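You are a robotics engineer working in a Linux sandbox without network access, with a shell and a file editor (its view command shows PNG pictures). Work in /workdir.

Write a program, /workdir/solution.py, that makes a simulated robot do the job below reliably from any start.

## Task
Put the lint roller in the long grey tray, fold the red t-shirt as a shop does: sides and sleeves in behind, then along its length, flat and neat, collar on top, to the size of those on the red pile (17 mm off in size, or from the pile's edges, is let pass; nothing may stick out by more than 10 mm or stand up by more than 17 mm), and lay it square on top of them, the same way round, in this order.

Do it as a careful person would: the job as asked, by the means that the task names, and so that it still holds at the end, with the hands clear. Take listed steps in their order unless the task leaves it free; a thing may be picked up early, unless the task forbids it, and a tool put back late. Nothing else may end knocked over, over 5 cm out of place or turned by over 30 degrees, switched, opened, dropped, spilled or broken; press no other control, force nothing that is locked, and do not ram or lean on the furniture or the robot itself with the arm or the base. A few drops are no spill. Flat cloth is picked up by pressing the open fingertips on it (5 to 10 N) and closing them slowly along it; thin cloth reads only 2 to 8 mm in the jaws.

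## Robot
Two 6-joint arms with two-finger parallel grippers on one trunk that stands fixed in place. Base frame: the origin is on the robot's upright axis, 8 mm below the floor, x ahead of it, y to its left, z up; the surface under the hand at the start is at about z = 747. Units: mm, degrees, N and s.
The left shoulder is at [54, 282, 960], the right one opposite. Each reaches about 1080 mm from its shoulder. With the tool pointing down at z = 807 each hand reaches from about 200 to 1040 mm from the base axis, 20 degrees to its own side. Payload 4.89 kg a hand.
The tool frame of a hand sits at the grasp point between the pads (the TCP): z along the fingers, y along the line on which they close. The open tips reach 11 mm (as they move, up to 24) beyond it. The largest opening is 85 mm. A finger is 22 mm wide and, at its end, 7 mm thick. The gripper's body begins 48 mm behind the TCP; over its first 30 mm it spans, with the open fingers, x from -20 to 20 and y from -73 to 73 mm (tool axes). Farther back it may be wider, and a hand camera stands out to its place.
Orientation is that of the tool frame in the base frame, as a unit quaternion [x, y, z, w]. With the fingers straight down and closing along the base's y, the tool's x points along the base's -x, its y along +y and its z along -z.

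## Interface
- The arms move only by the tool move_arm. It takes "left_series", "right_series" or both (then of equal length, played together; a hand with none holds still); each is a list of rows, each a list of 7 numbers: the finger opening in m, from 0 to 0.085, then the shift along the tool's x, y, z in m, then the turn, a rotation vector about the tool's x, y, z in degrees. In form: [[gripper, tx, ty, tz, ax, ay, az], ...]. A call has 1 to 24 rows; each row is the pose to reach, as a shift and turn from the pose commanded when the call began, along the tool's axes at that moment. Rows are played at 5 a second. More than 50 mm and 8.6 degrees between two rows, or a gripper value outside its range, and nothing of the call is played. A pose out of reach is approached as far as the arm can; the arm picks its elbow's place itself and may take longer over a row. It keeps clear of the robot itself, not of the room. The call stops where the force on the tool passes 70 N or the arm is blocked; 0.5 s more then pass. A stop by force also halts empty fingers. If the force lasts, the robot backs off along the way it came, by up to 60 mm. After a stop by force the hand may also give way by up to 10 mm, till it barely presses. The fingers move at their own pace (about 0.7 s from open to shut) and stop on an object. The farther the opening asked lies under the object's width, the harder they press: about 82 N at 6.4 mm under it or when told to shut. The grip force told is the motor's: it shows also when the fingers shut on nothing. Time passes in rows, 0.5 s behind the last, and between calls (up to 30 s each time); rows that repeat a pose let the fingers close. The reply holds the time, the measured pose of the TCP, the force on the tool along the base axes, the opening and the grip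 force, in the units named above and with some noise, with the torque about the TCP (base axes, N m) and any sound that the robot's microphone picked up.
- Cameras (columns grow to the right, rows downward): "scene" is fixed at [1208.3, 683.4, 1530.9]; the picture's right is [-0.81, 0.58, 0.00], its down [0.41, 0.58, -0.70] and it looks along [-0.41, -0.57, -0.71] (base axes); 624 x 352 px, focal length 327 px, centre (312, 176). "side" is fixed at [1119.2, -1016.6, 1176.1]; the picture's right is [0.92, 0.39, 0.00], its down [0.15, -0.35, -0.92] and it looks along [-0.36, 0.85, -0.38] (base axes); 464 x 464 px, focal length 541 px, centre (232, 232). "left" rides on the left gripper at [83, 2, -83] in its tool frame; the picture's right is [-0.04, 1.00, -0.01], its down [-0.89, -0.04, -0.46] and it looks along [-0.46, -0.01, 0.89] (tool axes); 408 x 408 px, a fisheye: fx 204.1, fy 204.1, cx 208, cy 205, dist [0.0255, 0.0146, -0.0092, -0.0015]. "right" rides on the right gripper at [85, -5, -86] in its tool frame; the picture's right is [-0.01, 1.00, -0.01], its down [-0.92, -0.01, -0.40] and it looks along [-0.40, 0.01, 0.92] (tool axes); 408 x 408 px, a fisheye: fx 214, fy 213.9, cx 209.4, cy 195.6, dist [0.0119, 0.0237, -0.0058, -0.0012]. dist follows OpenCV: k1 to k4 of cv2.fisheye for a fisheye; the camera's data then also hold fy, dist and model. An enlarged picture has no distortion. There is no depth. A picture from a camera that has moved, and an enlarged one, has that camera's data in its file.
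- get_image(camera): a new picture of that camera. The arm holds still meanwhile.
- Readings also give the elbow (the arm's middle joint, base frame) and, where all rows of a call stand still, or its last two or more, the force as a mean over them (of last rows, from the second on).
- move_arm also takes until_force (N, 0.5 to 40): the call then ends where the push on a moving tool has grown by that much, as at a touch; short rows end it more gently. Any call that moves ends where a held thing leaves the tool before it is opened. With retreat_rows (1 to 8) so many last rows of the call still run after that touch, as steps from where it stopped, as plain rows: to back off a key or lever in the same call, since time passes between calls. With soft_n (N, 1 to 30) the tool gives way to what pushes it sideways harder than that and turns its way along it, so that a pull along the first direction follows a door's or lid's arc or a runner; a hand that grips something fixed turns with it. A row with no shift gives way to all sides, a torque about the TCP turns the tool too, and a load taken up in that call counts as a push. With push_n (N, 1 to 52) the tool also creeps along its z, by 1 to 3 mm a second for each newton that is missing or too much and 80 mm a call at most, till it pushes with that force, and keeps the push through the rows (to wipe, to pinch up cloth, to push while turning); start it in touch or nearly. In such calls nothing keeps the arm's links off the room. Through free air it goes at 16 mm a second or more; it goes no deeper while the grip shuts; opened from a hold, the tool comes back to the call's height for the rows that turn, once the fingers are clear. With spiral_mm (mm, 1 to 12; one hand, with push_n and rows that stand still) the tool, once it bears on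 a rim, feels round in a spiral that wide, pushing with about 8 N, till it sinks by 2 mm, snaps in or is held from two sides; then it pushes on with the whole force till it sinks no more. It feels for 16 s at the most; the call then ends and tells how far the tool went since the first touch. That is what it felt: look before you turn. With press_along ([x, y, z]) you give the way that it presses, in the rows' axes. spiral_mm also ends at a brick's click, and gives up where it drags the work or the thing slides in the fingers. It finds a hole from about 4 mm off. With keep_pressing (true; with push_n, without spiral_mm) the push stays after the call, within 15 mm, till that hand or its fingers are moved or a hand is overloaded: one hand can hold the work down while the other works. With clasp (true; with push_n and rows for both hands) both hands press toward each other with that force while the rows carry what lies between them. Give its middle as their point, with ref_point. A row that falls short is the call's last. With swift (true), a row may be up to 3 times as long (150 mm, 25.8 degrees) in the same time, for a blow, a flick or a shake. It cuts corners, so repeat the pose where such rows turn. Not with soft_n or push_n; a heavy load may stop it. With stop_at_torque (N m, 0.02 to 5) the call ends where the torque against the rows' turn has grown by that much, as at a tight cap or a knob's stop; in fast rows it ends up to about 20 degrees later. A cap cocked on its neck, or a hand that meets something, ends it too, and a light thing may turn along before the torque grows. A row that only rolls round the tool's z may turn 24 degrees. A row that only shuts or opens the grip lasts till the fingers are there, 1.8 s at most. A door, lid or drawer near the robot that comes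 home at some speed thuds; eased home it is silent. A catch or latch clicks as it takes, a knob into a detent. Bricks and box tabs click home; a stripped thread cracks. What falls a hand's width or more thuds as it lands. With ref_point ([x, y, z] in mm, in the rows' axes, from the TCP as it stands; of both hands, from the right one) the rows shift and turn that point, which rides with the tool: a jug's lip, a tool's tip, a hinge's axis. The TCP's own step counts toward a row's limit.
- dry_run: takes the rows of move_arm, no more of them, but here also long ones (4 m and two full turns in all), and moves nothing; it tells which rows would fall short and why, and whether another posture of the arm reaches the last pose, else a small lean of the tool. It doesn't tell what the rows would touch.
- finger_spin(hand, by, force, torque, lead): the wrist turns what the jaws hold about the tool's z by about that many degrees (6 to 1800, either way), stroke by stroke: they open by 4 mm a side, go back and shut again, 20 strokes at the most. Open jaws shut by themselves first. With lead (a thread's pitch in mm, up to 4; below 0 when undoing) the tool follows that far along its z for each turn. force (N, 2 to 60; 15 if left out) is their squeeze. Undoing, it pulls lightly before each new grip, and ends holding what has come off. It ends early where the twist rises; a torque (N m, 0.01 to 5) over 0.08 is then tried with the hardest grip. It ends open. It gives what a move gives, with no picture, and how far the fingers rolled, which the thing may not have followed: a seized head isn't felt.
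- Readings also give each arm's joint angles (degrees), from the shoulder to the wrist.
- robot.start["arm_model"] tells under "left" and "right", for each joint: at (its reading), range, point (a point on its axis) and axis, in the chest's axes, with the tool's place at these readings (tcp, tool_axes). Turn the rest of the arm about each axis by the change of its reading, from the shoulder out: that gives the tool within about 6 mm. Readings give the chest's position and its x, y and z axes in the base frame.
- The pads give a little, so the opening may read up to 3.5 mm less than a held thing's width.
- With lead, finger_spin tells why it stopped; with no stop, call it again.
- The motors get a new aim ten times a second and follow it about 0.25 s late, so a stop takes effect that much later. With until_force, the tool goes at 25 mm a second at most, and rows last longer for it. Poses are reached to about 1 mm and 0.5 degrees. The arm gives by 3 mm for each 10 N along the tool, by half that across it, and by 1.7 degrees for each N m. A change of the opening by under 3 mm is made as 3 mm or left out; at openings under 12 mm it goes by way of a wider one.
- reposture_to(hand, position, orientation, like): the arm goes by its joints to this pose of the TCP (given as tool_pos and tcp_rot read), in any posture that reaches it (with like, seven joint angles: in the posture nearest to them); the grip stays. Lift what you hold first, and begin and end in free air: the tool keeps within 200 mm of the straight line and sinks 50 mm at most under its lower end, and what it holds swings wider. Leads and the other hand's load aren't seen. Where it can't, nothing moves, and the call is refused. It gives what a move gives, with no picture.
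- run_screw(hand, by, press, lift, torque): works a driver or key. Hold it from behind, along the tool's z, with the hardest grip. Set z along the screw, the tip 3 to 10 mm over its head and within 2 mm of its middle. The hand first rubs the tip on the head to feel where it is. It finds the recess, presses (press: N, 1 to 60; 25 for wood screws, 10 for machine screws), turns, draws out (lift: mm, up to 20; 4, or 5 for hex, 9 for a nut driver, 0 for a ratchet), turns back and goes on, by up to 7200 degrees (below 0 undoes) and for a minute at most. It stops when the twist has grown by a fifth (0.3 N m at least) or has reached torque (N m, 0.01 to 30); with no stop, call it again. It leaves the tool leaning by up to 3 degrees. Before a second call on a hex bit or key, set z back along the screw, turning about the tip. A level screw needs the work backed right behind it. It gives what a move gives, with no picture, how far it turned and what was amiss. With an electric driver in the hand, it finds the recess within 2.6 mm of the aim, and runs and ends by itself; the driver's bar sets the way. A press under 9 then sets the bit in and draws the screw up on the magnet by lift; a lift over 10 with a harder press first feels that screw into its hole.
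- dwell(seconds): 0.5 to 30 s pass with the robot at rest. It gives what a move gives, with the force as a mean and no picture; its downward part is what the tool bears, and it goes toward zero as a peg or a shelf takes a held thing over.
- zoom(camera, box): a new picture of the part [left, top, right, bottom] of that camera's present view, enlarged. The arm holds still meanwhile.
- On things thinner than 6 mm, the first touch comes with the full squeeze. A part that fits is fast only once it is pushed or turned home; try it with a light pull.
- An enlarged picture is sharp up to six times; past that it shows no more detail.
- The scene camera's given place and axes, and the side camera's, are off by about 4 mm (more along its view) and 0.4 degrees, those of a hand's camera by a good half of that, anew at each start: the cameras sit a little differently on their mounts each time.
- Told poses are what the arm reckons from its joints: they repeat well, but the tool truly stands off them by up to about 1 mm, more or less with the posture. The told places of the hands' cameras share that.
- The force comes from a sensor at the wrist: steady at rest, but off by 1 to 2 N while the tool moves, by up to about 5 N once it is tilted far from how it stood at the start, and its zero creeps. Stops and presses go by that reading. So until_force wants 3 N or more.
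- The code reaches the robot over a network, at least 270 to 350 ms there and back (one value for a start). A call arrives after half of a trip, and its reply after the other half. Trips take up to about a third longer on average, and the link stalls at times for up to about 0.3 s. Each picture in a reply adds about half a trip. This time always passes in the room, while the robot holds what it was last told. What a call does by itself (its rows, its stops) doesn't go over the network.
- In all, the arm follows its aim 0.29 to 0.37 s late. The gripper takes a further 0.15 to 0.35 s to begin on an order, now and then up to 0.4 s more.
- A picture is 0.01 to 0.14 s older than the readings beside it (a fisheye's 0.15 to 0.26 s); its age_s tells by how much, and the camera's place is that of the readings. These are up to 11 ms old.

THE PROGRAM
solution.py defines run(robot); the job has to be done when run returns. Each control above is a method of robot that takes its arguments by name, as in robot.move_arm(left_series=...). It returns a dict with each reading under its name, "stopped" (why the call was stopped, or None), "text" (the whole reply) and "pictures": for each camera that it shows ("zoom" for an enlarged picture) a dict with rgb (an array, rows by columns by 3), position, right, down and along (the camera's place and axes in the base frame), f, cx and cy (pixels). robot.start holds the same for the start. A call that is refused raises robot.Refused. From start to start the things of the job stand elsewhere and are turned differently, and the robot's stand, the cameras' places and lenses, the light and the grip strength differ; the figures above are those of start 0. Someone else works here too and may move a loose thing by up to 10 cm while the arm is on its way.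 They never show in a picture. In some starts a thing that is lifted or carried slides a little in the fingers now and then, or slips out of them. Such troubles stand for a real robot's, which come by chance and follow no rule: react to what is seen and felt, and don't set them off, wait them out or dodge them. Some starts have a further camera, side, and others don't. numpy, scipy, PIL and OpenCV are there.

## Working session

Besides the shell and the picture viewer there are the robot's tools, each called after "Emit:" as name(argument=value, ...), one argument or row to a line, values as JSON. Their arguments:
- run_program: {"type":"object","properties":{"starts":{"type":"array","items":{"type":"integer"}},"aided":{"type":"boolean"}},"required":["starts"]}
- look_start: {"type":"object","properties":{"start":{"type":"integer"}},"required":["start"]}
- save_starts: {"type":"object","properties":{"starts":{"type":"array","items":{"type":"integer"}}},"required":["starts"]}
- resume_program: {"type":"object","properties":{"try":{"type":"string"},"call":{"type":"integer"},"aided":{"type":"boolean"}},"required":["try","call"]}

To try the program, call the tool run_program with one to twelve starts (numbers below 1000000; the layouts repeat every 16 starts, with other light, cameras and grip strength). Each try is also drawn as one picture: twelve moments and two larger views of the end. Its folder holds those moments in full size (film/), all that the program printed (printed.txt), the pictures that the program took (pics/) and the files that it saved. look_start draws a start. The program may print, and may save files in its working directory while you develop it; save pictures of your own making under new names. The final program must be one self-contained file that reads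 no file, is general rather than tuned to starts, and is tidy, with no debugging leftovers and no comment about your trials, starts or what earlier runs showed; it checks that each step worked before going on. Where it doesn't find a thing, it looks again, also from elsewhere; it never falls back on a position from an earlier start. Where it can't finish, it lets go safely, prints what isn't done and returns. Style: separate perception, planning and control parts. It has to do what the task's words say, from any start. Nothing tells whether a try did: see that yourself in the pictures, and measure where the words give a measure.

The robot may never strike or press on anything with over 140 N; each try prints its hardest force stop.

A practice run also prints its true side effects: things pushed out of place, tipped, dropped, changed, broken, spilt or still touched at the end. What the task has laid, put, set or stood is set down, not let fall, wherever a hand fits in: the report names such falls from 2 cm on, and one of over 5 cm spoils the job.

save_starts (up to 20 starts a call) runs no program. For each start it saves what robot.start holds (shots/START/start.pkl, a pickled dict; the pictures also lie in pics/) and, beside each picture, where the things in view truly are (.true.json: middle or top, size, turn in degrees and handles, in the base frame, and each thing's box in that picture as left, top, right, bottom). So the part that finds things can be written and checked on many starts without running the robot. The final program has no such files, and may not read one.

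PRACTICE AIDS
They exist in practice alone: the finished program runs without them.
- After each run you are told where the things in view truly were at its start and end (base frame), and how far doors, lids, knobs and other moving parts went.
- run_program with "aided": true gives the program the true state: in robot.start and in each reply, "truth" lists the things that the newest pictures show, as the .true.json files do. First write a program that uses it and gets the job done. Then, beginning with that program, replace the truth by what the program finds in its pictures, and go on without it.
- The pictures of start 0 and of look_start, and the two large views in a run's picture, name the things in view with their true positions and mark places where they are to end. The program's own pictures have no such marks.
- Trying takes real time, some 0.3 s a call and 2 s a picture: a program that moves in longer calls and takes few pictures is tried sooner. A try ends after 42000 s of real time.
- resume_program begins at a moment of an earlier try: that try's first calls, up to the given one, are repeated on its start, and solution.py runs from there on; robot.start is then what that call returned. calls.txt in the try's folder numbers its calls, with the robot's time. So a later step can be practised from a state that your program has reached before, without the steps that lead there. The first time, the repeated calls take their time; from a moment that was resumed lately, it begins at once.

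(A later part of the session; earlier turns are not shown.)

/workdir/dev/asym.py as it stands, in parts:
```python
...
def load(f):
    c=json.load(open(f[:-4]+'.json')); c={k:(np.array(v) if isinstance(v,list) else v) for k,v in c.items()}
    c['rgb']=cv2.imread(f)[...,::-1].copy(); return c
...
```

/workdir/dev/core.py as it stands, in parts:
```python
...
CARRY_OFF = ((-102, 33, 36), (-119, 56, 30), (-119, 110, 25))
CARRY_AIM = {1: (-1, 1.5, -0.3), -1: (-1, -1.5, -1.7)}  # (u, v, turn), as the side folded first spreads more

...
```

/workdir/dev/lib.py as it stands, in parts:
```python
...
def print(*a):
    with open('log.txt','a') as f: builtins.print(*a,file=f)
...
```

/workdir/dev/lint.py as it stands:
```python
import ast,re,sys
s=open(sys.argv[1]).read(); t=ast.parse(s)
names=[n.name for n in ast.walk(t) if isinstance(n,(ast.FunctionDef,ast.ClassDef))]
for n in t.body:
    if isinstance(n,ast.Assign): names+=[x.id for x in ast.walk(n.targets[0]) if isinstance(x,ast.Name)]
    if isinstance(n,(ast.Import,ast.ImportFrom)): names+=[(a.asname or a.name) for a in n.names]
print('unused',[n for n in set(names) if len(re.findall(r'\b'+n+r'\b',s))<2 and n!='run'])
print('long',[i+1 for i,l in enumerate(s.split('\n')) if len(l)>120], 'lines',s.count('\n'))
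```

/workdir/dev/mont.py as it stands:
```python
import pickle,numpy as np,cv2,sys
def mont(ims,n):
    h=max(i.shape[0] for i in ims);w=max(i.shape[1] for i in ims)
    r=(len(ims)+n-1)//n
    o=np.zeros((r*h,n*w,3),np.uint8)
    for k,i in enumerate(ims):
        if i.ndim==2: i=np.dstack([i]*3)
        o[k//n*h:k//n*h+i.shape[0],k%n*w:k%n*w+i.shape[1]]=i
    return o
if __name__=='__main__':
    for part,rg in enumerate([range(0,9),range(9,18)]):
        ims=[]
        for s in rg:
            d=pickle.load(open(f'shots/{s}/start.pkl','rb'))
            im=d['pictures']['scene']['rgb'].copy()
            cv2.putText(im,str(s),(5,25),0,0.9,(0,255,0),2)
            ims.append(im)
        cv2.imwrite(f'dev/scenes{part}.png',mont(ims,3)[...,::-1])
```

```bash
cd /workdir && cat >> dev/ends.txt <<'E'
400 672 -427 799 -92
404 588 -410 787 -100
411 657 -474 794 -98
413 625 -375 799 -91
412 648 -344 795 -95
415 617 -436 799 -100
403 659 -309 783 -82
406 641 -310 785 -92
408 685 -410 796 -93
410 610 -331 788 -93
409 581 -361 790 -93
402 558 -439 788 -92
E
python dev/u.py 030
```

```text
400 strip L432[180,177,173,167] o2 | pk L223[172,167,173,176] o2 | pile 216x176 | end L228[174,177,185,186] o3 u[-113, 116] v[-101, 85] yaw-1.0
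402 strip L440[175,179,173,169] o3 | pk L230[175,171,177,175] o1 | pile 218x179 | end L230[174,174,178,179] o1 u[-115, 119] v[-93, 86] yaw-1.0
403 strip L428[182,181,176,169] o2 | pk L216[173,167,169,170] o2 | pile 219x179 | end L221[177,180,188,186] o2 u[-116, 110] v[-89, 100] yaw2.4
404 strip L438[173,174,174,169] o3 | pk L228[172,167,175,178] o4 | pile 221x181 | end L238[174,175,189,192] o5 u[-116, 125] v[-95, 97] yaw0.2
406 strip L430[174,171,166,160] o3 | pk L228[164,159,164,162] o1 | pile 222x181 | end L235[167,171,178,183] o4 u[-117, 121] v[-91, 91] yaw-1.4
408 strip L437[181,182,177,167] o5 | pk L230[178,177,178,175] o1 | pile 220x179 | end L227[174,179,191,190] o5 u[-126, 106] v[-107, 89] yaw-3.1
409 strip L434[185,177,173,167] o7 | pk L232[170,167,174,172] o1 | pile 220x179 | end L225[170,174,181,183] o3 u[-121, 107] v[-93, 89] yaw-0.6
410 strip L445[179,180,174,169] o1 | pk L232[167,172,179,182] o2 | pile 222x181 | end L235[169,179,187,191] o4 u[-125, 114] v[-92, 98] yaw1.1
411 strip L436[177,172,166,164] o5 | pk L221[162,157,169,173] o5 | pile 219x179 | end L221[163,168,179,188] o7 u[-114, 110] v[-94, 94] yaw-0.9
412 strip L437[184,183,176,172] o3 | pk L226[172,171,177,177] o4 | pile 220x180 | end L231[178,174,183,181] o3 u[-120, 113] v[-97, 88] yaw1.2
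413 strip L428[184,183,179,171] o1 | pk L224[173,174,185,186] o3 | pile 217x177 | end L229[174,184,195,199] o6 u[-112, 120] v[-103, 96] yaw-0.4
415 strip L431[173,173,171,168] o1 | pk L231[169,169,180,183] o5 | pile 219x179 | end L227[168,177,189,195] o6 u[-121, 111] v[-97, 97] yaw-0.5
```

View /workdir/dev/a.png

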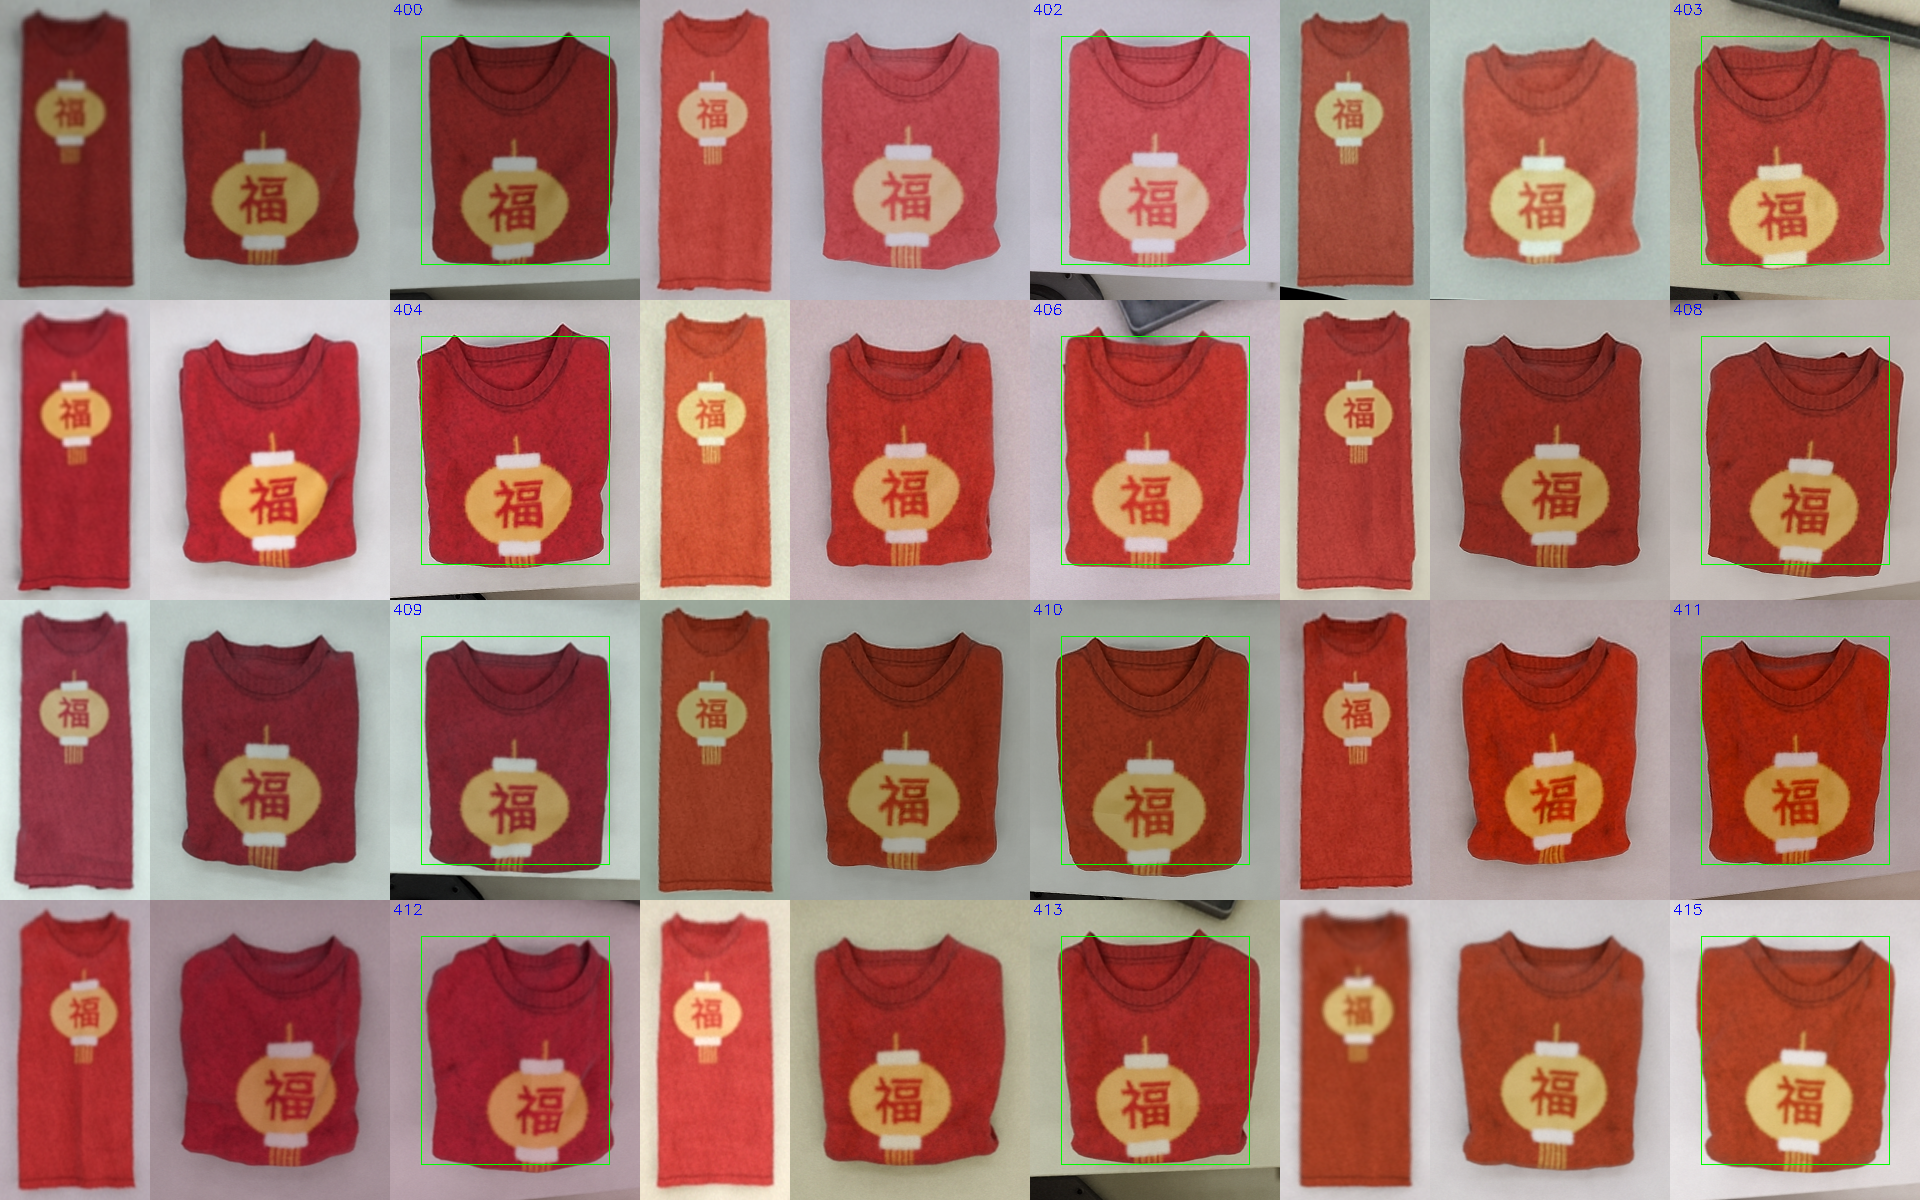

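```bash
cd /workdir; grep -h END runs/029_*/log.txt runs/027_*/log.txt | sed 's/, /,/g; s/.*neck/neck/'; python - <<'E'
import pickle,glob
f=sorted(glob.glob('/workdir/runs/029_start362/c*.pkl'))[-1]
c,T=pickle.load(open(f,'rb'))
print(T['red t-shirt']); print(T['folded red t-shirt'])
E
```

```text
neck [101,-16,11] mid [-12,-1,12] top 32 corn [[87,94],[-102,90],[-110,-78],[93,-97]]
neck [95,-12,2] mid [-8,-2,13] top 32 corn [[-102,79],[-106,-73],[90,-98],[99,82]]
neck [105,-6,5] mid [-4,-1,12] top 30 corn [[-97,84],[-99,-89],[100,-94],[98,92]]
neck [105,4,3] mid [-8,0,12] top 30 corn [[-100,83],[-103,-86],[95,-95],[99,91]]
neck [98,-1,1] mid [-11,0,11] top 27 corn [[-104,75],[-112,-80],[101,-81],[97,84]]
neck [95,14,13] mid [-16,4,11] top 30 corn [[79,103],[-112,80],[-111,-76],[90,-78]]
neck [109,2,8] mid [-3,0,12] top 38 corn [[101,90],[-95,78],[-100,-80],[104,-89]]
neck [104,8,6] mid [-8,5,12] top 31 corn [[98,86],[-105,80],[-100,-75],[99,-80]]
neck [104,-15,9] mid [-8,2,12] top 31 corn [[-98,93],[-104,-88],[93,-97],[87,90]]
neck [105,7,12] mid [-6,2,12] top 30 corn [[95,98],[-96,84],[-103,-82],[100,-82]]
neck [96,-3,13] mid [-12,4,11] top 27 corn [[-106,78],[-108,-81],[92,-82],[86,94]]
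neck [107,-7,7] mid [-5,2,11] top 28 corn [[-98,77],[-98,-77],[100,-85],[97,88]]
neck [108,6,2] mid [-8,-2,12] top 29 corn [[98,94],[-110,78],[-102,-89],[104,-95]]
neck [107,-9,2] mid [-2,1,11] top 29 corn [[98,100],[-91,88],[-95,-85],[100,-96]]
neck [100,8,14] mid [-9,0,12] top 31 corn [[88,97],[-103,82],[-106,-80],[91,-92]]
neck [106,4,2] mid [-1,2,11] top 28 corn [[98,99],[-96,86],[-99,-85],[103,-85]]
neck [99,-7,10] mid [-10,0,12] top 28 corn [[-106,81],[-106,-85],[90,-96],[93,91]]
neck [102,9,11] mid [-9,1,12] top 27 corn [[92,90],[-109,75],[-100,-83],[97,-85]]
neck [102,17,6] mid [-9,-2,11] top 32 corn [[-114,72],[-102,-86],[104,-83],[92,93]]
neck [103,22,9] mid [-12,6,12] top 30 corn [[88,105],[-103,88],[-110,-79],[103,-67]]
neck [104,-8,8] mid [-9,3,12] top 28 corn [[79,106],[-106,87],[-105,-78],[103,-87]]
neck [93,-1,2] mid [-13,-4,12] top 32 corn [[-116,69],[-105,-85],[93,-99],[90,88]]
neck [108,-9,7] mid [-4,0,12] top 30 corn [[-99,89],[-100,-89],[104,-94],[83,105]]
{'name': 'red t-shirt', 'centre': [598.0, -331.0, 811.0], 'corners': [[700.0, -239.0, 809.0], [511.0, -236.0, 804.0], [497.0, -404.0, 809.0], [700.0, -430.0, 819.0]], 'top_z': 831.0, 'own_corners': [[701.0, -316.0, 809.0], [696.0, -355.0, 809.0], [640.0, -268.0, 812.0], [647.0, -363.0, 812.0]], 'lies_open': 0.28, 'neck': [710.0, -350.0, 810.0]}
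{'name': 'folded red t-shirt', 'centre': [610.0, -330.0, 788.0], 'size': [189.0, 229.0, 21.0], 'yaw': -92.0, 'tilt': 0, 'foot_top_z': [778.0, 799.0]}
```

```bash
cd /workdir && sed -i 's/CARRY_AIM = {1: (-1, 1.5, -0.3), -1: (-1, -1.5, -1.7)}  #/CARRY_AIM = {1: (3, 1.5, -0.3), -1: (3, -1.2, -1.5)}    #/' dev/core.py && grep -n "^CARRY_AIM" dev/core.py && python dev/lint.py dev/core.py && cp dev/core.py solution.py && cp dev/core.py dev/core_031.py
```

```text
413:CARRY_AIM = {1: (3, 1.5, -0.3), -1: (3, -1.2, -1.5)}    # (u, v, turn), as the side folded first spreads more
unused []
long [] lines 1148
```

Emit:
run_program(
  starts=[417,421,423,430,416,419,422,424,425,427,428,431],
)

```text
start 417: the program ran to its end; ended at 236 s after 97 calls; force stops 0; side effects: none; picture: runs/031_start417/film.png
truly, at the start (base frame, mm): lint roller middle [579.0, 355.0, 758.0], turned -37.0 degrees; roller tray top [939.0, -402.0, 740.0], turned -91.0 degrees; red t-shirt middle [759.0, 0.0, 739.0], its own corners (two of the hem, then the upper outer ends) [[502.0, 122.0, 738.0], [561.0, -205.0, 739.0], [917.0, -228.0, 739.0], [827.0, 268.0, 739.0]], the middle of its top edge [959.0, 36.0, 738.0], 100% lying open; folded red t-shirt middle [675.0, -421.0, 788.0], turned -80.0 degrees; folded red t-shirt middle [676.0, -416.0, 767.0], turned -79.0 degrees; folded red t-shirt middle [683.0, -423.0, 746.0], turned -82.0 degrees; long grey tray middle [939.0, -402.0, 749.0], turned -91.0 degrees; child shirts carton middle [1010.0, 440.0, 831.0], turned -87.0 degrees
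truly, at the end (base frame, mm): lint roller middle [936.0, -401.0, 762.0], turned 178.0 degrees; roller tray top [939.0, -402.0, 740.0], turned -91.0 degrees; red t-shirt middle [664.0, -423.0, 811.0], its own corners (two of the hem, then the upper outer ends) [[768.0, -380.0, 809.0], [758.0, -410.0, 815.0], [704.0, -362.0, 808.0], [703.0, -486.0, 814.0]], the middle of its top edge [774.0, -400.0, 811.0], 26% lying open; folded red t-shirt middle [665.0, -427.0, 788.0], turned -81.0 degrees; folded red t-shirt middle [665.0, -422.0, 767.0], turned -80.0 degrees; folded red t-shirt middle [673.0, -429.0, 746.0], turned -82.0 degrees
Done: the lint roller is in the tray and the folded shirt is on the pile.

start 421: the program ran to its end; ended at 195 s after 81 calls; force stops 0; side effects: none; picture: runs/031_start421/film.png
truly, at the start (base frame, mm): lint roller middle [746.0, 235.0, 751.0], turned -117.0 degrees; roller tray top [874.0, -539.0, 734.0], turned -101.0 degrees; red t-shirt middle [773.0, -73.0, 733.0], its own corners (two of the hem, then the upper outer ends) [[543.0, 96.0, 732.0], [539.0, -237.0, 733.0], [885.0, -326.0, 733.0], [890.0, 179.0, 733.0]], the middle of its top edge [975.0, -75.0, 732.0], 100% lying open; folded red t-shirt middle [614.0, -380.0, 782.0], turned -94.0 degrees; folded red t-shirt middle [616.0, -379.0, 761.0], turned -93.0 degrees; folded red t-shirt middle [619.0, -387.0, 740.0], turned -95.0 degrees; long grey tray middle [874.0, -539.0, 742.0], turned -101.0 degrees
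truly, at the end (base frame, mm): lint roller middle [869.0, -540.0, 755.0], turned 169.0 degrees; roller tray top [874.0, -539.0, 734.0], turned -101.0 degrees; red t-shirt middle [608.0, -381.0, 804.0], its own corners (two of the hem, then the upper outer ends) [[708.0, -372.0, 804.0], [699.0, -383.0, 806.0], [663.0, -319.0, 804.0], [642.0, -445.0, 806.0]], the middle of its top edge [722.0, -386.0, 797.0], 27% lying open; folded red t-shirt middle [614.0, -380.0, 782.0], turned -94.0 degrees; folded red t-shirt middle [616.0, -379.0, 761.0], turned -93.0 degrees; folded red t-shirt middle [619.0, -387.0, 740.0], turned -95.0 degrees
Done: the lint roller is in the tray and the folded shirt is on the pile.

start 423: the program ran to its end; ended at 227 s after 98 calls; force stops 0; side effects: none; picture: runs/031_start423/film.png
truly, at the start (base frame, mm): lint roller middle [811.0, 335.0, 767.0], turned -106.0 degrees; roller tray top [861.0, -494.0, 748.0], turned -82.0 degrees; red t-shirt middle [769.0, -40.0, 747.0], its own corners (two of the hem, then the upper outer ends) [[532.0, 118.0, 746.0], [543.0, -215.0, 747.0], [893.0, -288.0, 747.0], [875.0, 216.0, 747.0]], the middle of its top edge [972.0, -33.0, 746.0], 100% lying open; folded red t-shirt middle [640.0, -398.0, 797.0], turned -94.0 degrees; folded red t-shirt middle [639.0, -399.0, 775.0], turned -92.0 degrees; folded red t-shirt middle [644.0, -407.0, 755.0], turned -95.0 degrees; long grey tray middle [861.0, -494.0, 757.0], turned -82.0 degrees
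truly, at the end (base frame, mm): lint roller middle [861.0, -493.0, 770.0], turned -171.0 degrees; roller tray top [861.0, -494.0, 748.0], turned -82.0 degrees; red t-shirt middle [638.0, -394.0, 818.0], its own corners (two of the hem, then the upper outer ends) [[739.0, -380.0, 813.0], [737.0, -402.0, 813.0], [711.0, -354.0, 818.0], [683.0, -447.0, 822.0]], the middle of its top edge [744.0, -407.0, 813.0], 26% lying open; folded red t-shirt middle [637.0, -399.0, 797.0], turned -94.0 degrees; folded red t-shirt middle [639.0, -399.0, 775.0], turned -92.0 degrees; folded red t-shirt middle [644.0, -407.0, 755.0], turned -95.0 degrees
Stopped: the shirt lies on the pile, but a part of it sticks out. Not done: lay it square on the pile; take the hands clear.

start 430: the program ran to its end; ended at 292 s after 130 calls; force stops 0; side effects: none; picture: runs/031_start430/film.png
truly, at the start (base frame, mm): lint roller middle [796.0, 436.0, 772.0], turned -153.0 degrees; roller tray top [856.0, -381.0, 753.0], turned -86.0 degrees; red t-shirt middle [793.0, 48.0, 752.0], its own corners (two of the hem, then the upper outer ends) [[560.0, 213.0, 751.0], [562.0, -120.0, 752.0], [909.0, -203.0, 752.0], [905.0, 301.0, 752.0]], the middle of its top edge [995.0, 50.0, 751.0], 100% lying open; folded red t-shirt middle [626.0, -388.0, 801.0], turned -94.0 degrees; folded red t-shirt middle [626.0, -388.0, 780.0], turned -93.0 degrees; folded red t-shirt middle [630.0, -395.0, 759.0], turned -96.0 degrees; long grey tray middle [856.0, -381.0, 762.0], turned -86.0 degrees
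truly, at the end (base frame, mm): lint roller middle [849.0, -381.0, 775.0], turned -176.0 degrees; roller tray top [856.0, -382.0, 753.0], turned -86.0 degrees; red t-shirt middle [616.0, -386.0, 823.0], its own corners (two of the hem, then the upper outer ends) [[716.0, -372.0, 815.0], [703.0, -380.0, 823.0], [673.0, -332.0, 825.0], [641.0, -453.0, 827.0]], the middle of its top edge [720.0, -383.0, 813.0], 25% lying open; folded red t-shirt middle [625.0, -387.0, 801.0], turned -94.0 degrees; folded red t-shirt middle [626.0, -387.0, 780.0], turned -93.0 degrees; folded red t-shirt middle [630.0, -395.0, 759.0], turned -96.0 degrees
Done: the lint roller is in the tray and the folded shirt is on the pile.

start 416: the program ran to its end; ended at 233 s after 101 calls; force stops 0; side effects: none; picture: runs/031_start416/film.png
truly, at the start (base frame, mm): lint roller middle [896.0, 390.0, 771.0], turned -151.0 degrees; roller tray top [903.0, -479.0, 751.0], turned -93.0 degrees; red t-shirt middle [781.0, -27.0, 750.0], its own corners (two of the hem, then the upper outer ends) [[545.0, 134.0, 749.0], [554.0, -199.0, 750.0], [902.0, -276.0, 750.0], [889.0, 229.0, 750.0]], the middle of its top edge [984.0, -21.0, 749.0], 100% lying open; folded red t-shirt middle [673.0, -428.0, 799.0], turned -92.0 degrees; folded red t-shirt middle [672.0, -429.0, 778.0], turned -91.0 degrees; folded red t-shirt middle [678.0, -437.0, 757.0], turned -94.0 degrees; long grey tray middle [903.0, -479.0, 760.0], turned -93.0 degrees
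truly, at the end (base frame, mm): lint roller middle [902.0, -485.0, 774.0], turned 178.0 degrees; roller tray top [903.0, -479.0, 751.0], turned -93.0 degrees; red t-shirt middle [667.0, -428.0, 821.0], its own corners (two of the hem, then the upper outer ends) [[773.0, -383.0, 811.0], [757.0, -439.0, 822.0], [722.0, -385.0, 818.0], [695.0, -499.0, 823.0]], the middle of its top edge [780.0, -438.0, 811.0], 27% lying open; folded red t-shirt middle [673.0, -428.0, 799.0], turned -92.0 degrees; folded red t-shirt middle [672.0, -429.0, 778.0], turned -91.0 degrees; folded red t-shirt middle [678.0, -437.0, 757.0], turned -94.0 degrees
Done: the lint roller is in the tray and the folded shirt is on the pile.

start 419: the program ran to its end; ended at 203 s after 83 calls; force stops 0; side effects: none; picture: runs/031_start419/film.png
truly, at the start (base frame, mm): lint roller middle [599.0, 416.0, 753.0], turned -118.0 degrees; roller tray top [866.0, -334.0, 735.0], turned -97.0 degrees; red t-shirt middle [766.0, 94.0, 734.0], its own corners (two of the hem, then the upper outer ends) [[512.0, 225.0, 733.0], [682.0, 47.0, 737.0], [907.0, -146.0, 733.0], [844.0, 354.0, 733.0]], the middle of its top edge [963.0, 115.0, 733.0], 98% lying open; folded red t-shirt middle [660.0, -309.0, 783.0], turned -82.0 degrees; folded red t-shirt middle [661.0, -304.0, 762.0], turned -80.0 degrees; folded red t-shirt middle [668.0, -311.0, 741.0], turned -83.0 degrees; long grey tray middle [866.0, -334.0, 743.0], turned -97.0 degrees
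truly, at the end (base frame, mm): lint roller middle [864.0, -335.0, 757.0], turned 174.0 degrees; roller tray top [866.0, -334.0, 735.0], turned -97.0 degrees; red t-shirt middle [661.0, -305.0, 805.0], its own corners (two of the hem, then the upper outer ends) [[755.0, -284.0, 807.0], [764.0, -315.0, 801.0], [719.0, -287.0, 808.0], [716.0, -348.0, 815.0]], the middle of its top edge [767.0, -279.0, 802.0], 28% lying open; folded red t-shirt middle [659.0, -309.0, 783.0], turned -82.0 degrees; folded red t-shirt middle [660.0, -305.0, 762.0], turned -81.0 degrees; folded red t-shirt middle [667.0, -311.0, 741.0], turned -83.0 degrees
Done: the lint roller is in the tray and the folded shirt is on the pile.

start 422: the program ran to its end; ended at 225 s after 96 calls; force stops 0; side effects: none; picture: runs/031_start422/film.png
truly, at the start (base frame, mm): lint roller middle [723.0, 353.0, 754.0], turned -93.0 degrees; roller tray top [872.0, -389.0, 737.0], turned -68.0 degrees; red t-shirt middle [752.0, 50.0, 737.0], its own corners (two of the hem, then the upper outer ends) [[513.0, 192.0, 735.0], [539.0, -139.0, 735.0], [853.0, -97.0, 748.0], [852.0, 304.0, 736.0]], the middle of its top edge [956.0, 57.0, 735.0], 96% lying open; folded red t-shirt middle [646.0, -310.0, 785.0], turned -93.0 degrees; folded red t-shirt middle [644.0, -312.0, 764.0], turned -91.0 degrees; folded red t-shirt middle [650.0, -320.0, 743.0], turned -94.0 degrees; long grey tray middle [872.0, -389.0, 745.0], turned -68.0 degrees
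truly, at the end (base frame, mm): lint roller middle [874.0, -390.0, 758.0], turned -156.0 degrees; roller tray top [873.0, -390.0, 737.0], turned -68.0 degrees; red t-shirt middle [643.0, -301.0, 807.0], its own corners (two of the hem, then the upper outer ends) [[739.0, -275.0, 803.0], [724.0, -298.0, 811.0], [712.0, -273.0, 806.0], [693.0, -353.0, 815.0]], the middle of its top edge [756.0, -299.0, 797.0], 29% lying open; folded red t-shirt middle [645.0, -311.0, 785.0], turned -93.0 degrees; folded red t-shirt middle [644.0, -312.0, 764.0], turned -91.0 degrees; folded red t-shirt middle [649.0, -320.0, 743.0], turned -94.0 degrees
Done: the lint roller is in the tray and the folded shirt is on the pile.

start 424: the program ran to its end; ended at 231 s after 97 calls; force stops 0; side effects: none; picture: runs/031_start424/film.png
truly, at the start (base frame, mm): lint roller middle [711.0, 377.0, 765.0], turned -70.0 degrees; roller tray top [940.0, -331.0, 748.0], turned -83.0 degrees; red t-shirt middle [769.0, 39.0, 747.0], its own corners (two of the hem, then the upper outer ends) [[516.0, 171.0, 746.0], [567.0, -158.0, 747.0], [923.0, -187.0, 746.0], [865.0, 287.0, 745.0]], the middle of its top edge [958.0, 65.0, 762.0], 100% lying open; folded red t-shirt middle [685.0, -410.0, 796.0], turned -93.0 degrees; folded red t-shirt middle [684.0, -416.0, 775.0], turned -92.0 degrees; folded red t-shirt middle [690.0, -424.0, 754.0], turned -95.0 degrees; long grey tray middle [940.0, -331.0, 757.0], turned -83.0 degrees
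truly, at the end (base frame, mm): lint roller middle [941.0, -332.0, 769.0], turned -173.0 degrees; roller tray top [940.0, -331.0, 748.0], turned -83.0 degrees; red t-shirt middle [680.0, -413.0, 819.0], its own corners (two of the hem, then the upper outer ends) [[775.0, -424.0, 814.0], [773.0, -439.0, 816.0], [718.0, -349.0, 824.0], [712.0, -478.0, 824.0]], the middle of its top edge [792.0, -421.0, 808.0], 26% lying open; folded red t-shirt middle [685.0, -410.0, 796.0], turned -93.0 degrees; folded red t-shirt middle [684.0, -416.0, 775.0], turned -92.0 degrees; folded red t-shirt middle [690.0, -424.0, 754.0], turned -95.0 degrees
Done: the lint roller is in the tray and the folded shirt is on the pile.

start 425: the program ran to its end; ended at 239 s after 97 calls; force stops 0; side effects: none; picture: runs/031_start425/film.png
truly, at the start (base frame, mm): lint roller middle [704.0, 385.0, 760.0], turned 137.0 degrees; roller tray top [848.0, -425.0, 742.0], turned -103.0 degrees; red t-shirt middle [766.0, -12.0, 742.0], its own corners (two of the hem, then the upper outer ends) [[719.0, 66.0, 757.0], [524.0, -167.0, 743.0], [870.0, -264.0, 741.0], [877.0, 241.0, 741.0]], the middle of its top edge [961.0, -12.0, 740.0], 94% lying open; folded red t-shirt middle [583.0, -360.0, 790.0], turned -93.0 degrees; folded red t-shirt middle [584.0, -358.0, 769.0], turned -91.0 degrees; folded red t-shirt middle [589.0, -365.0, 748.0], turned -94.0 degrees; long grey tray middle [848.0, -425.0, 751.0], turned -103.0 degrees
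truly, at the end (base frame, mm): lint roller middle [851.0, -419.0, 764.0], turned -13.0 degrees; roller tray top [848.0, -425.0, 742.0], turned -103.0 degrees; red t-shirt middle [580.0, -360.0, 812.0], its own corners (two of the hem, then the upper outer ends) [[675.0, -336.0, 811.0], [671.0, -384.0, 815.0], [618.0, -296.0, 816.0], [623.0, -414.0, 810.0]], the middle of its top edge [688.0, -360.0, 804.0], 25% lying open; folded red t-shirt middle [581.0, -360.0, 790.0], turned -93.0 degrees; folded red t-shirt middle [583.0, -358.0, 769.0], turned -91.0 degrees; folded red t-shirt middle [588.0, -365.0, 748.0], turned -94.0 degrees
Done: the lint roller is in the tray and the folded shirt is on the pile.

start 427: the program ran to its end; ended at 230 s after 95 calls; force stops 0; side effects: none; picture: runs/031_start427/film.png
truly, at the start (base frame, mm): lint roller middle [897.0, 307.0, 763.0], turned -114.0 degrees; roller tray top [939.0, -487.0, 746.0], turned -108.0 degrees; red t-shirt middle [789.0, -55.0, 744.0], its own corners (two of the hem, then the upper outer ends) [[550.0, 101.0, 744.0], [565.0, -231.0, 744.0], [915.0, -302.0, 745.0], [892.0, 202.0, 745.0]], the middle of its top edge [992.0, -46.0, 744.0], 100% lying open; folded red t-shirt middle [659.0, -476.0, 794.0], turned -99.0 degrees; folded red t-shirt middle [658.0, -481.0, 773.0], turned -97.0 degrees; folded red t-shirt middle [663.0, -489.0, 752.0], turned -100.0 degrees; long grey tray middle [939.0, -487.0, 754.0], turned -108.0 degrees
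truly, at the end (base frame, mm): lint roller middle [940.0, -486.0, 767.0], turned 162.0 degrees; roller tray top [939.0, -487.0, 746.0], turned -108.0 degrees; red t-shirt middle [651.0, -475.0, 817.0], its own corners (two of the hem, then the upper outer ends) [[736.0, -485.0, 810.0], [727.0, -472.0, 812.0], [701.0, -438.0, 821.0], [683.0, -541.0, 817.0]], the middle of its top edge [762.0, -492.0, 806.0], 27% lying open; folded red t-shirt middle [659.0, -476.0, 794.0], turned -99.0 degrees; folded red t-shirt middle [657.0, -481.0, 773.0], turned -97.0 degrees; folded red t-shirt middle [662.0, -489.0, 752.0], turned -100.0 degrees
Done: the lint roller is in the tray and the folded shirt is on the pile.

start 428: the program ran to its end; ended at 228 s after 97 calls; force stops 0; side effects: none; picture: runs/031_start428/film.png
truly, at the start (base frame, mm): lint roller middle [671.0, 373.0, 765.0], turned 26.0 degrees; roller tray top [898.0, -414.0, 747.0], turned -110.0 degrees; red t-shirt middle [763.0, 28.0, 746.0], its own corners (two of the hem, then the upper outer ends) [[518.0, 169.0, 745.0], [552.0, -163.0, 745.0], [910.0, -200.0, 745.0], [860.0, 280.0, 745.0]], the middle of its top edge [952.0, 61.0, 745.0], 100% lying open; folded red t-shirt middle [648.0, -343.0, 795.0], turned -95.0 degrees; folded red t-shirt middle [646.0, -347.0, 774.0], turned -94.0 degrees; folded red t-shirt middle [652.0, -355.0, 753.0], turned -96.0 degrees; long grey tray middle [898.0, -414.0, 755.0], turned -110.0 degrees
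truly, at the end (base frame, mm): lint roller middle [900.0, -410.0, 768.0], turned -20.0 degrees; roller tray top [898.0, -414.0, 747.0], turned -110.0 degrees; red t-shirt middle [643.0, -339.0, 817.0], its own corners (two of the hem, then the upper outer ends) [[751.0, -313.0, 812.0], [740.0, -353.0, 812.0], [678.0, -279.0, 819.0], [703.0, -362.0, 820.0]], the middle of its top edge [748.0, -371.0, 818.0], 27% lying open; folded red t-shirt middle [642.0, -345.0, 795.0], turned -96.0 degrees; folded red t-shirt middle [646.0, -347.0, 774.0], turned -94.0 degrees; folded red t-shirt middle [652.0, -355.0, 753.0], turned -96.0 degrees
Done: the lint roller is in the tray and the folded shirt is on the pile.

start 431: the program ran to its end; ended at 226 s after 96 calls; force stops 0; side effects: none; picture: runs/031_start431/film.png
truly, at the start (base frame, mm): lint roller middle [733.0, 326.0, 769.0], turned 88.0 degrees; roller tray top [893.0, -474.0, 751.0], turned -95.0 degrees; red t-shirt middle [786.0, -39.0, 750.0], its own corners (two of the hem, then the upper outer ends) [[555.0, 125.0, 749.0], [559.0, -209.0, 749.0], [912.0, -277.0, 749.0], [906.0, 201.0, 749.0]], the middle of its top edge [979.0, -21.0, 749.0], 100% lying open; folded red t-shirt middle [617.0, -436.0, 799.0], turned -100.0 degrees; folded red t-shirt middle [615.0, -439.0, 778.0], turned -99.0 degrees; folded red t-shirt middle [620.0, -448.0, 757.0], turned -102.0 degrees; long grey tray middle [893.0, -474.0, 760.0], turned -95.0 degrees
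truly, at the end (base frame, mm): lint roller middle [897.0, -466.0, 773.0], turned -3.0 degrees; roller tray top [893.0, -474.0, 751.0], turned -95.0 degrees; red t-shirt middle [609.0, -436.0, 821.0], its own corners (two of the hem, then the upper outer ends) [[709.0, -439.0, 823.0], [700.0, -498.0, 821.0], [653.0, -378.0, 823.0], [659.0, -481.0, 817.0]], the middle of its top edge [718.0, -463.0, 820.0], 27% lying open; folded red t-shirt middle [617.0, -436.0, 799.0], turned -100.0 degrees; folded red t-shirt middle [615.0, -439.0, 778.0], turned -99.0 degrees; folded red t-shirt middle [620.0, -448.0, 757.0], turned -102.0 degrees
Done: the lint roller is in the tray and the folded shirt is on the pile.
```

```bash
cd /workdir && cat >> dev/ends.txt <<'E'
417 665 -427 788 -81
421 614 -380 782 -94
423 637 -399 797 -94
430 625 -387 801 -94
416 673 -428 799 -92
419 659 -309 783 -82
422 645 -311 785 -93
424 685 -410 796 -93
425 581 -360 790 -93
427 659 -476 794 -99
428 642 -345 795 -96
431 617 -436 799 -100
E
python dev/u.py 031; python dev/asym.py 031
```

```text
416 strip L438[170,169,166,164] o4 | pk L232[161,160,172,172] o9 | pile 220x179 | end L228[161,164,175,186] o10 u[-115, 118] v[-95, 92] yaw-1.0
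417 strip L440[165,168,169,167] o1 | pk L230[165,166,176,181] o7 | pile 220x180 | end L233[166,172,184,185] o3 u[-110, 125] v[-86, 97] yaw-0.6
419 strip L434[183,181,179,174] o1 | pk L226[174,169,180,180] o2 | pile 221x181 | end L230[174,180,193,195] o4 u[-108, 127] v[-92, 104] yaw2.0
421 strip L438[167,169,165,163] o1 | pk L230[164,161,173,176] o4 | pile 223x183 | end L235[166,171,185,188] o4 u[-122, 117] v[-96, 92] yaw0.8
422 strip L437[170,176,175,166] o2 | pk L233[167,174,181,189] o11 | pile 219x179 | end L233[168,182,194,205] o9 u[-113, 124] v[-89, 116] yaw1.5
423 strip L439[178,170,163,162] o7 | pk L232[161,159,169,173] o5 | pile 220x179 | end L224[166,169,183,197] o13 u[-109, 117] v[-95, 102] yaw0.4
424 strip L439[185,181,173,169] o5 | pk L231[176,167,170,170] o5 | pile 221x179 | end L229[174,173,178,181] o3 u[-113, 121] v[-94, 90] yaw-2.3
425 strip L433[174,171,165,160] o4 | pk L227[160,159,166,165] o3 | pile 220x179 | end L222[161,164,174,183] o7 u[-104, 119] v[-92, 90] yaw0.6
427 strip L433[180,179,174,168] o5 | pk L224[169,168,175,175] o2 | pile 217x178 | end L226[172,178,186,186] o2 u[-111, 118] v[-96, 92] yaw-0.0
428 strip L425[181,180,172,165] o2 | pk L221[172,170,179,190] o9 | pile 216x176 | end L223[172,170,187,195] o7 u[-102, 121] v[-89, 105] yaw2.8
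430 strip L434[168,167,165,162] o1 | pk L225[160,154,164,168] o3 | pile 218x179 | end L220[162,164,176,180] o4 u[-115, 109] v[-90, 92] yaw1.9
431 strip L437[184,183,176,167] o2 | pk L230[168,170,177,178] o3 | pile 219x179 | end L229[169,174,184,187] o5 u[-119, 114] v[-99, 89] yaw-1.3
8 424 031 +2,+4 w[86,89] s[81,88]|+3,+6 w[88,86] s[80,88]|+2,+2 w[87,86] s[89,92] y-2.3 ax-2.2 m-2 v[-95, 90]
9 425 031 +6,+9 w[78,89] s[71,88]|+4,+7 w[77,83] s[76,89]|+5,+4 w[75,86] s[88,94] y+0.6 ax+0.3 m-3 v[-93, 90]
12 428 031 -14,-5 w[104,72] s[93,73]|-15,-16 w[103,69] s[113,76]|-17,-24 w[103,68] s[120,74] y+2.8 ax+0.2 m+4 v[-89, 105]
15 431 031 -1,+6 w[92,84] s[80,86]|-1,-3 w[84,81] s[92,86]|-1,-7 w[84,83] s[99,87] y-1.3 ax-3.2 m-3 v[-99, 90]
0 416 031 -1,+4 w[85,80] s[79,85]|-2,-2 w[81,75] s[84,87]|-1,-3 w[82,80] s[96,89] y-1.0 ax-1.8 m-1 v[-95, 93]
1 417 031 +3,+9 w[83,87] s[77,90]|+2,+8 w[82,83] s[86,94]|+4,+8 w[81,88] s[85,98] y-0.6 ax+0.9 m+6 v[-86, 98]
3 419 031 +8,+2 w[80,100] s[83,91]|+5,+1 w[78,94] s[86,93]|+7,+7 w[79,94] s[90,104] y+2.0 ax+2.2 m+4 v[-93, 104]
5 421 031 -4,+1 w[86,79] s[82,81]|-3,-0 w[83,74] s[89,86]|-3,+2 w[85,78] s[94,94] y+0.8 ax+2.4 m-3 v[-96, 93]
6 422 031 +5,+5 w[82,93] s[78,87]|+3,+1 w[81,87] s[87,98]|+3,+7 w[84,89] s[96,108] y+1.5 ax+2.8 m+12 v[-90, 117]
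7 423 031 -4,-3 w[85,80] s[86,76]|-4,-1 w[83,76] s[88,84]|-2,-3 w[83,81] s[99,97] y+0.4 ax-0.2 m+5 v[-95, 103]
11 427 031 +3,-2 w[82,91] s[83,83]|+2,+1 w[80,87] s[85,89]|+2,+3 w[84,86] s[91,95] y-0.0 ax+0.5 m-2 v[-96, 92]
14 430 031 -2,+6 w[86,80] s[79,85]|-2,+1 w[81,75] s[83,85]|-1,+9 w[84,77] s[84,96] y+1.9 ax+5.6 m-1 v[-91, 93]
```

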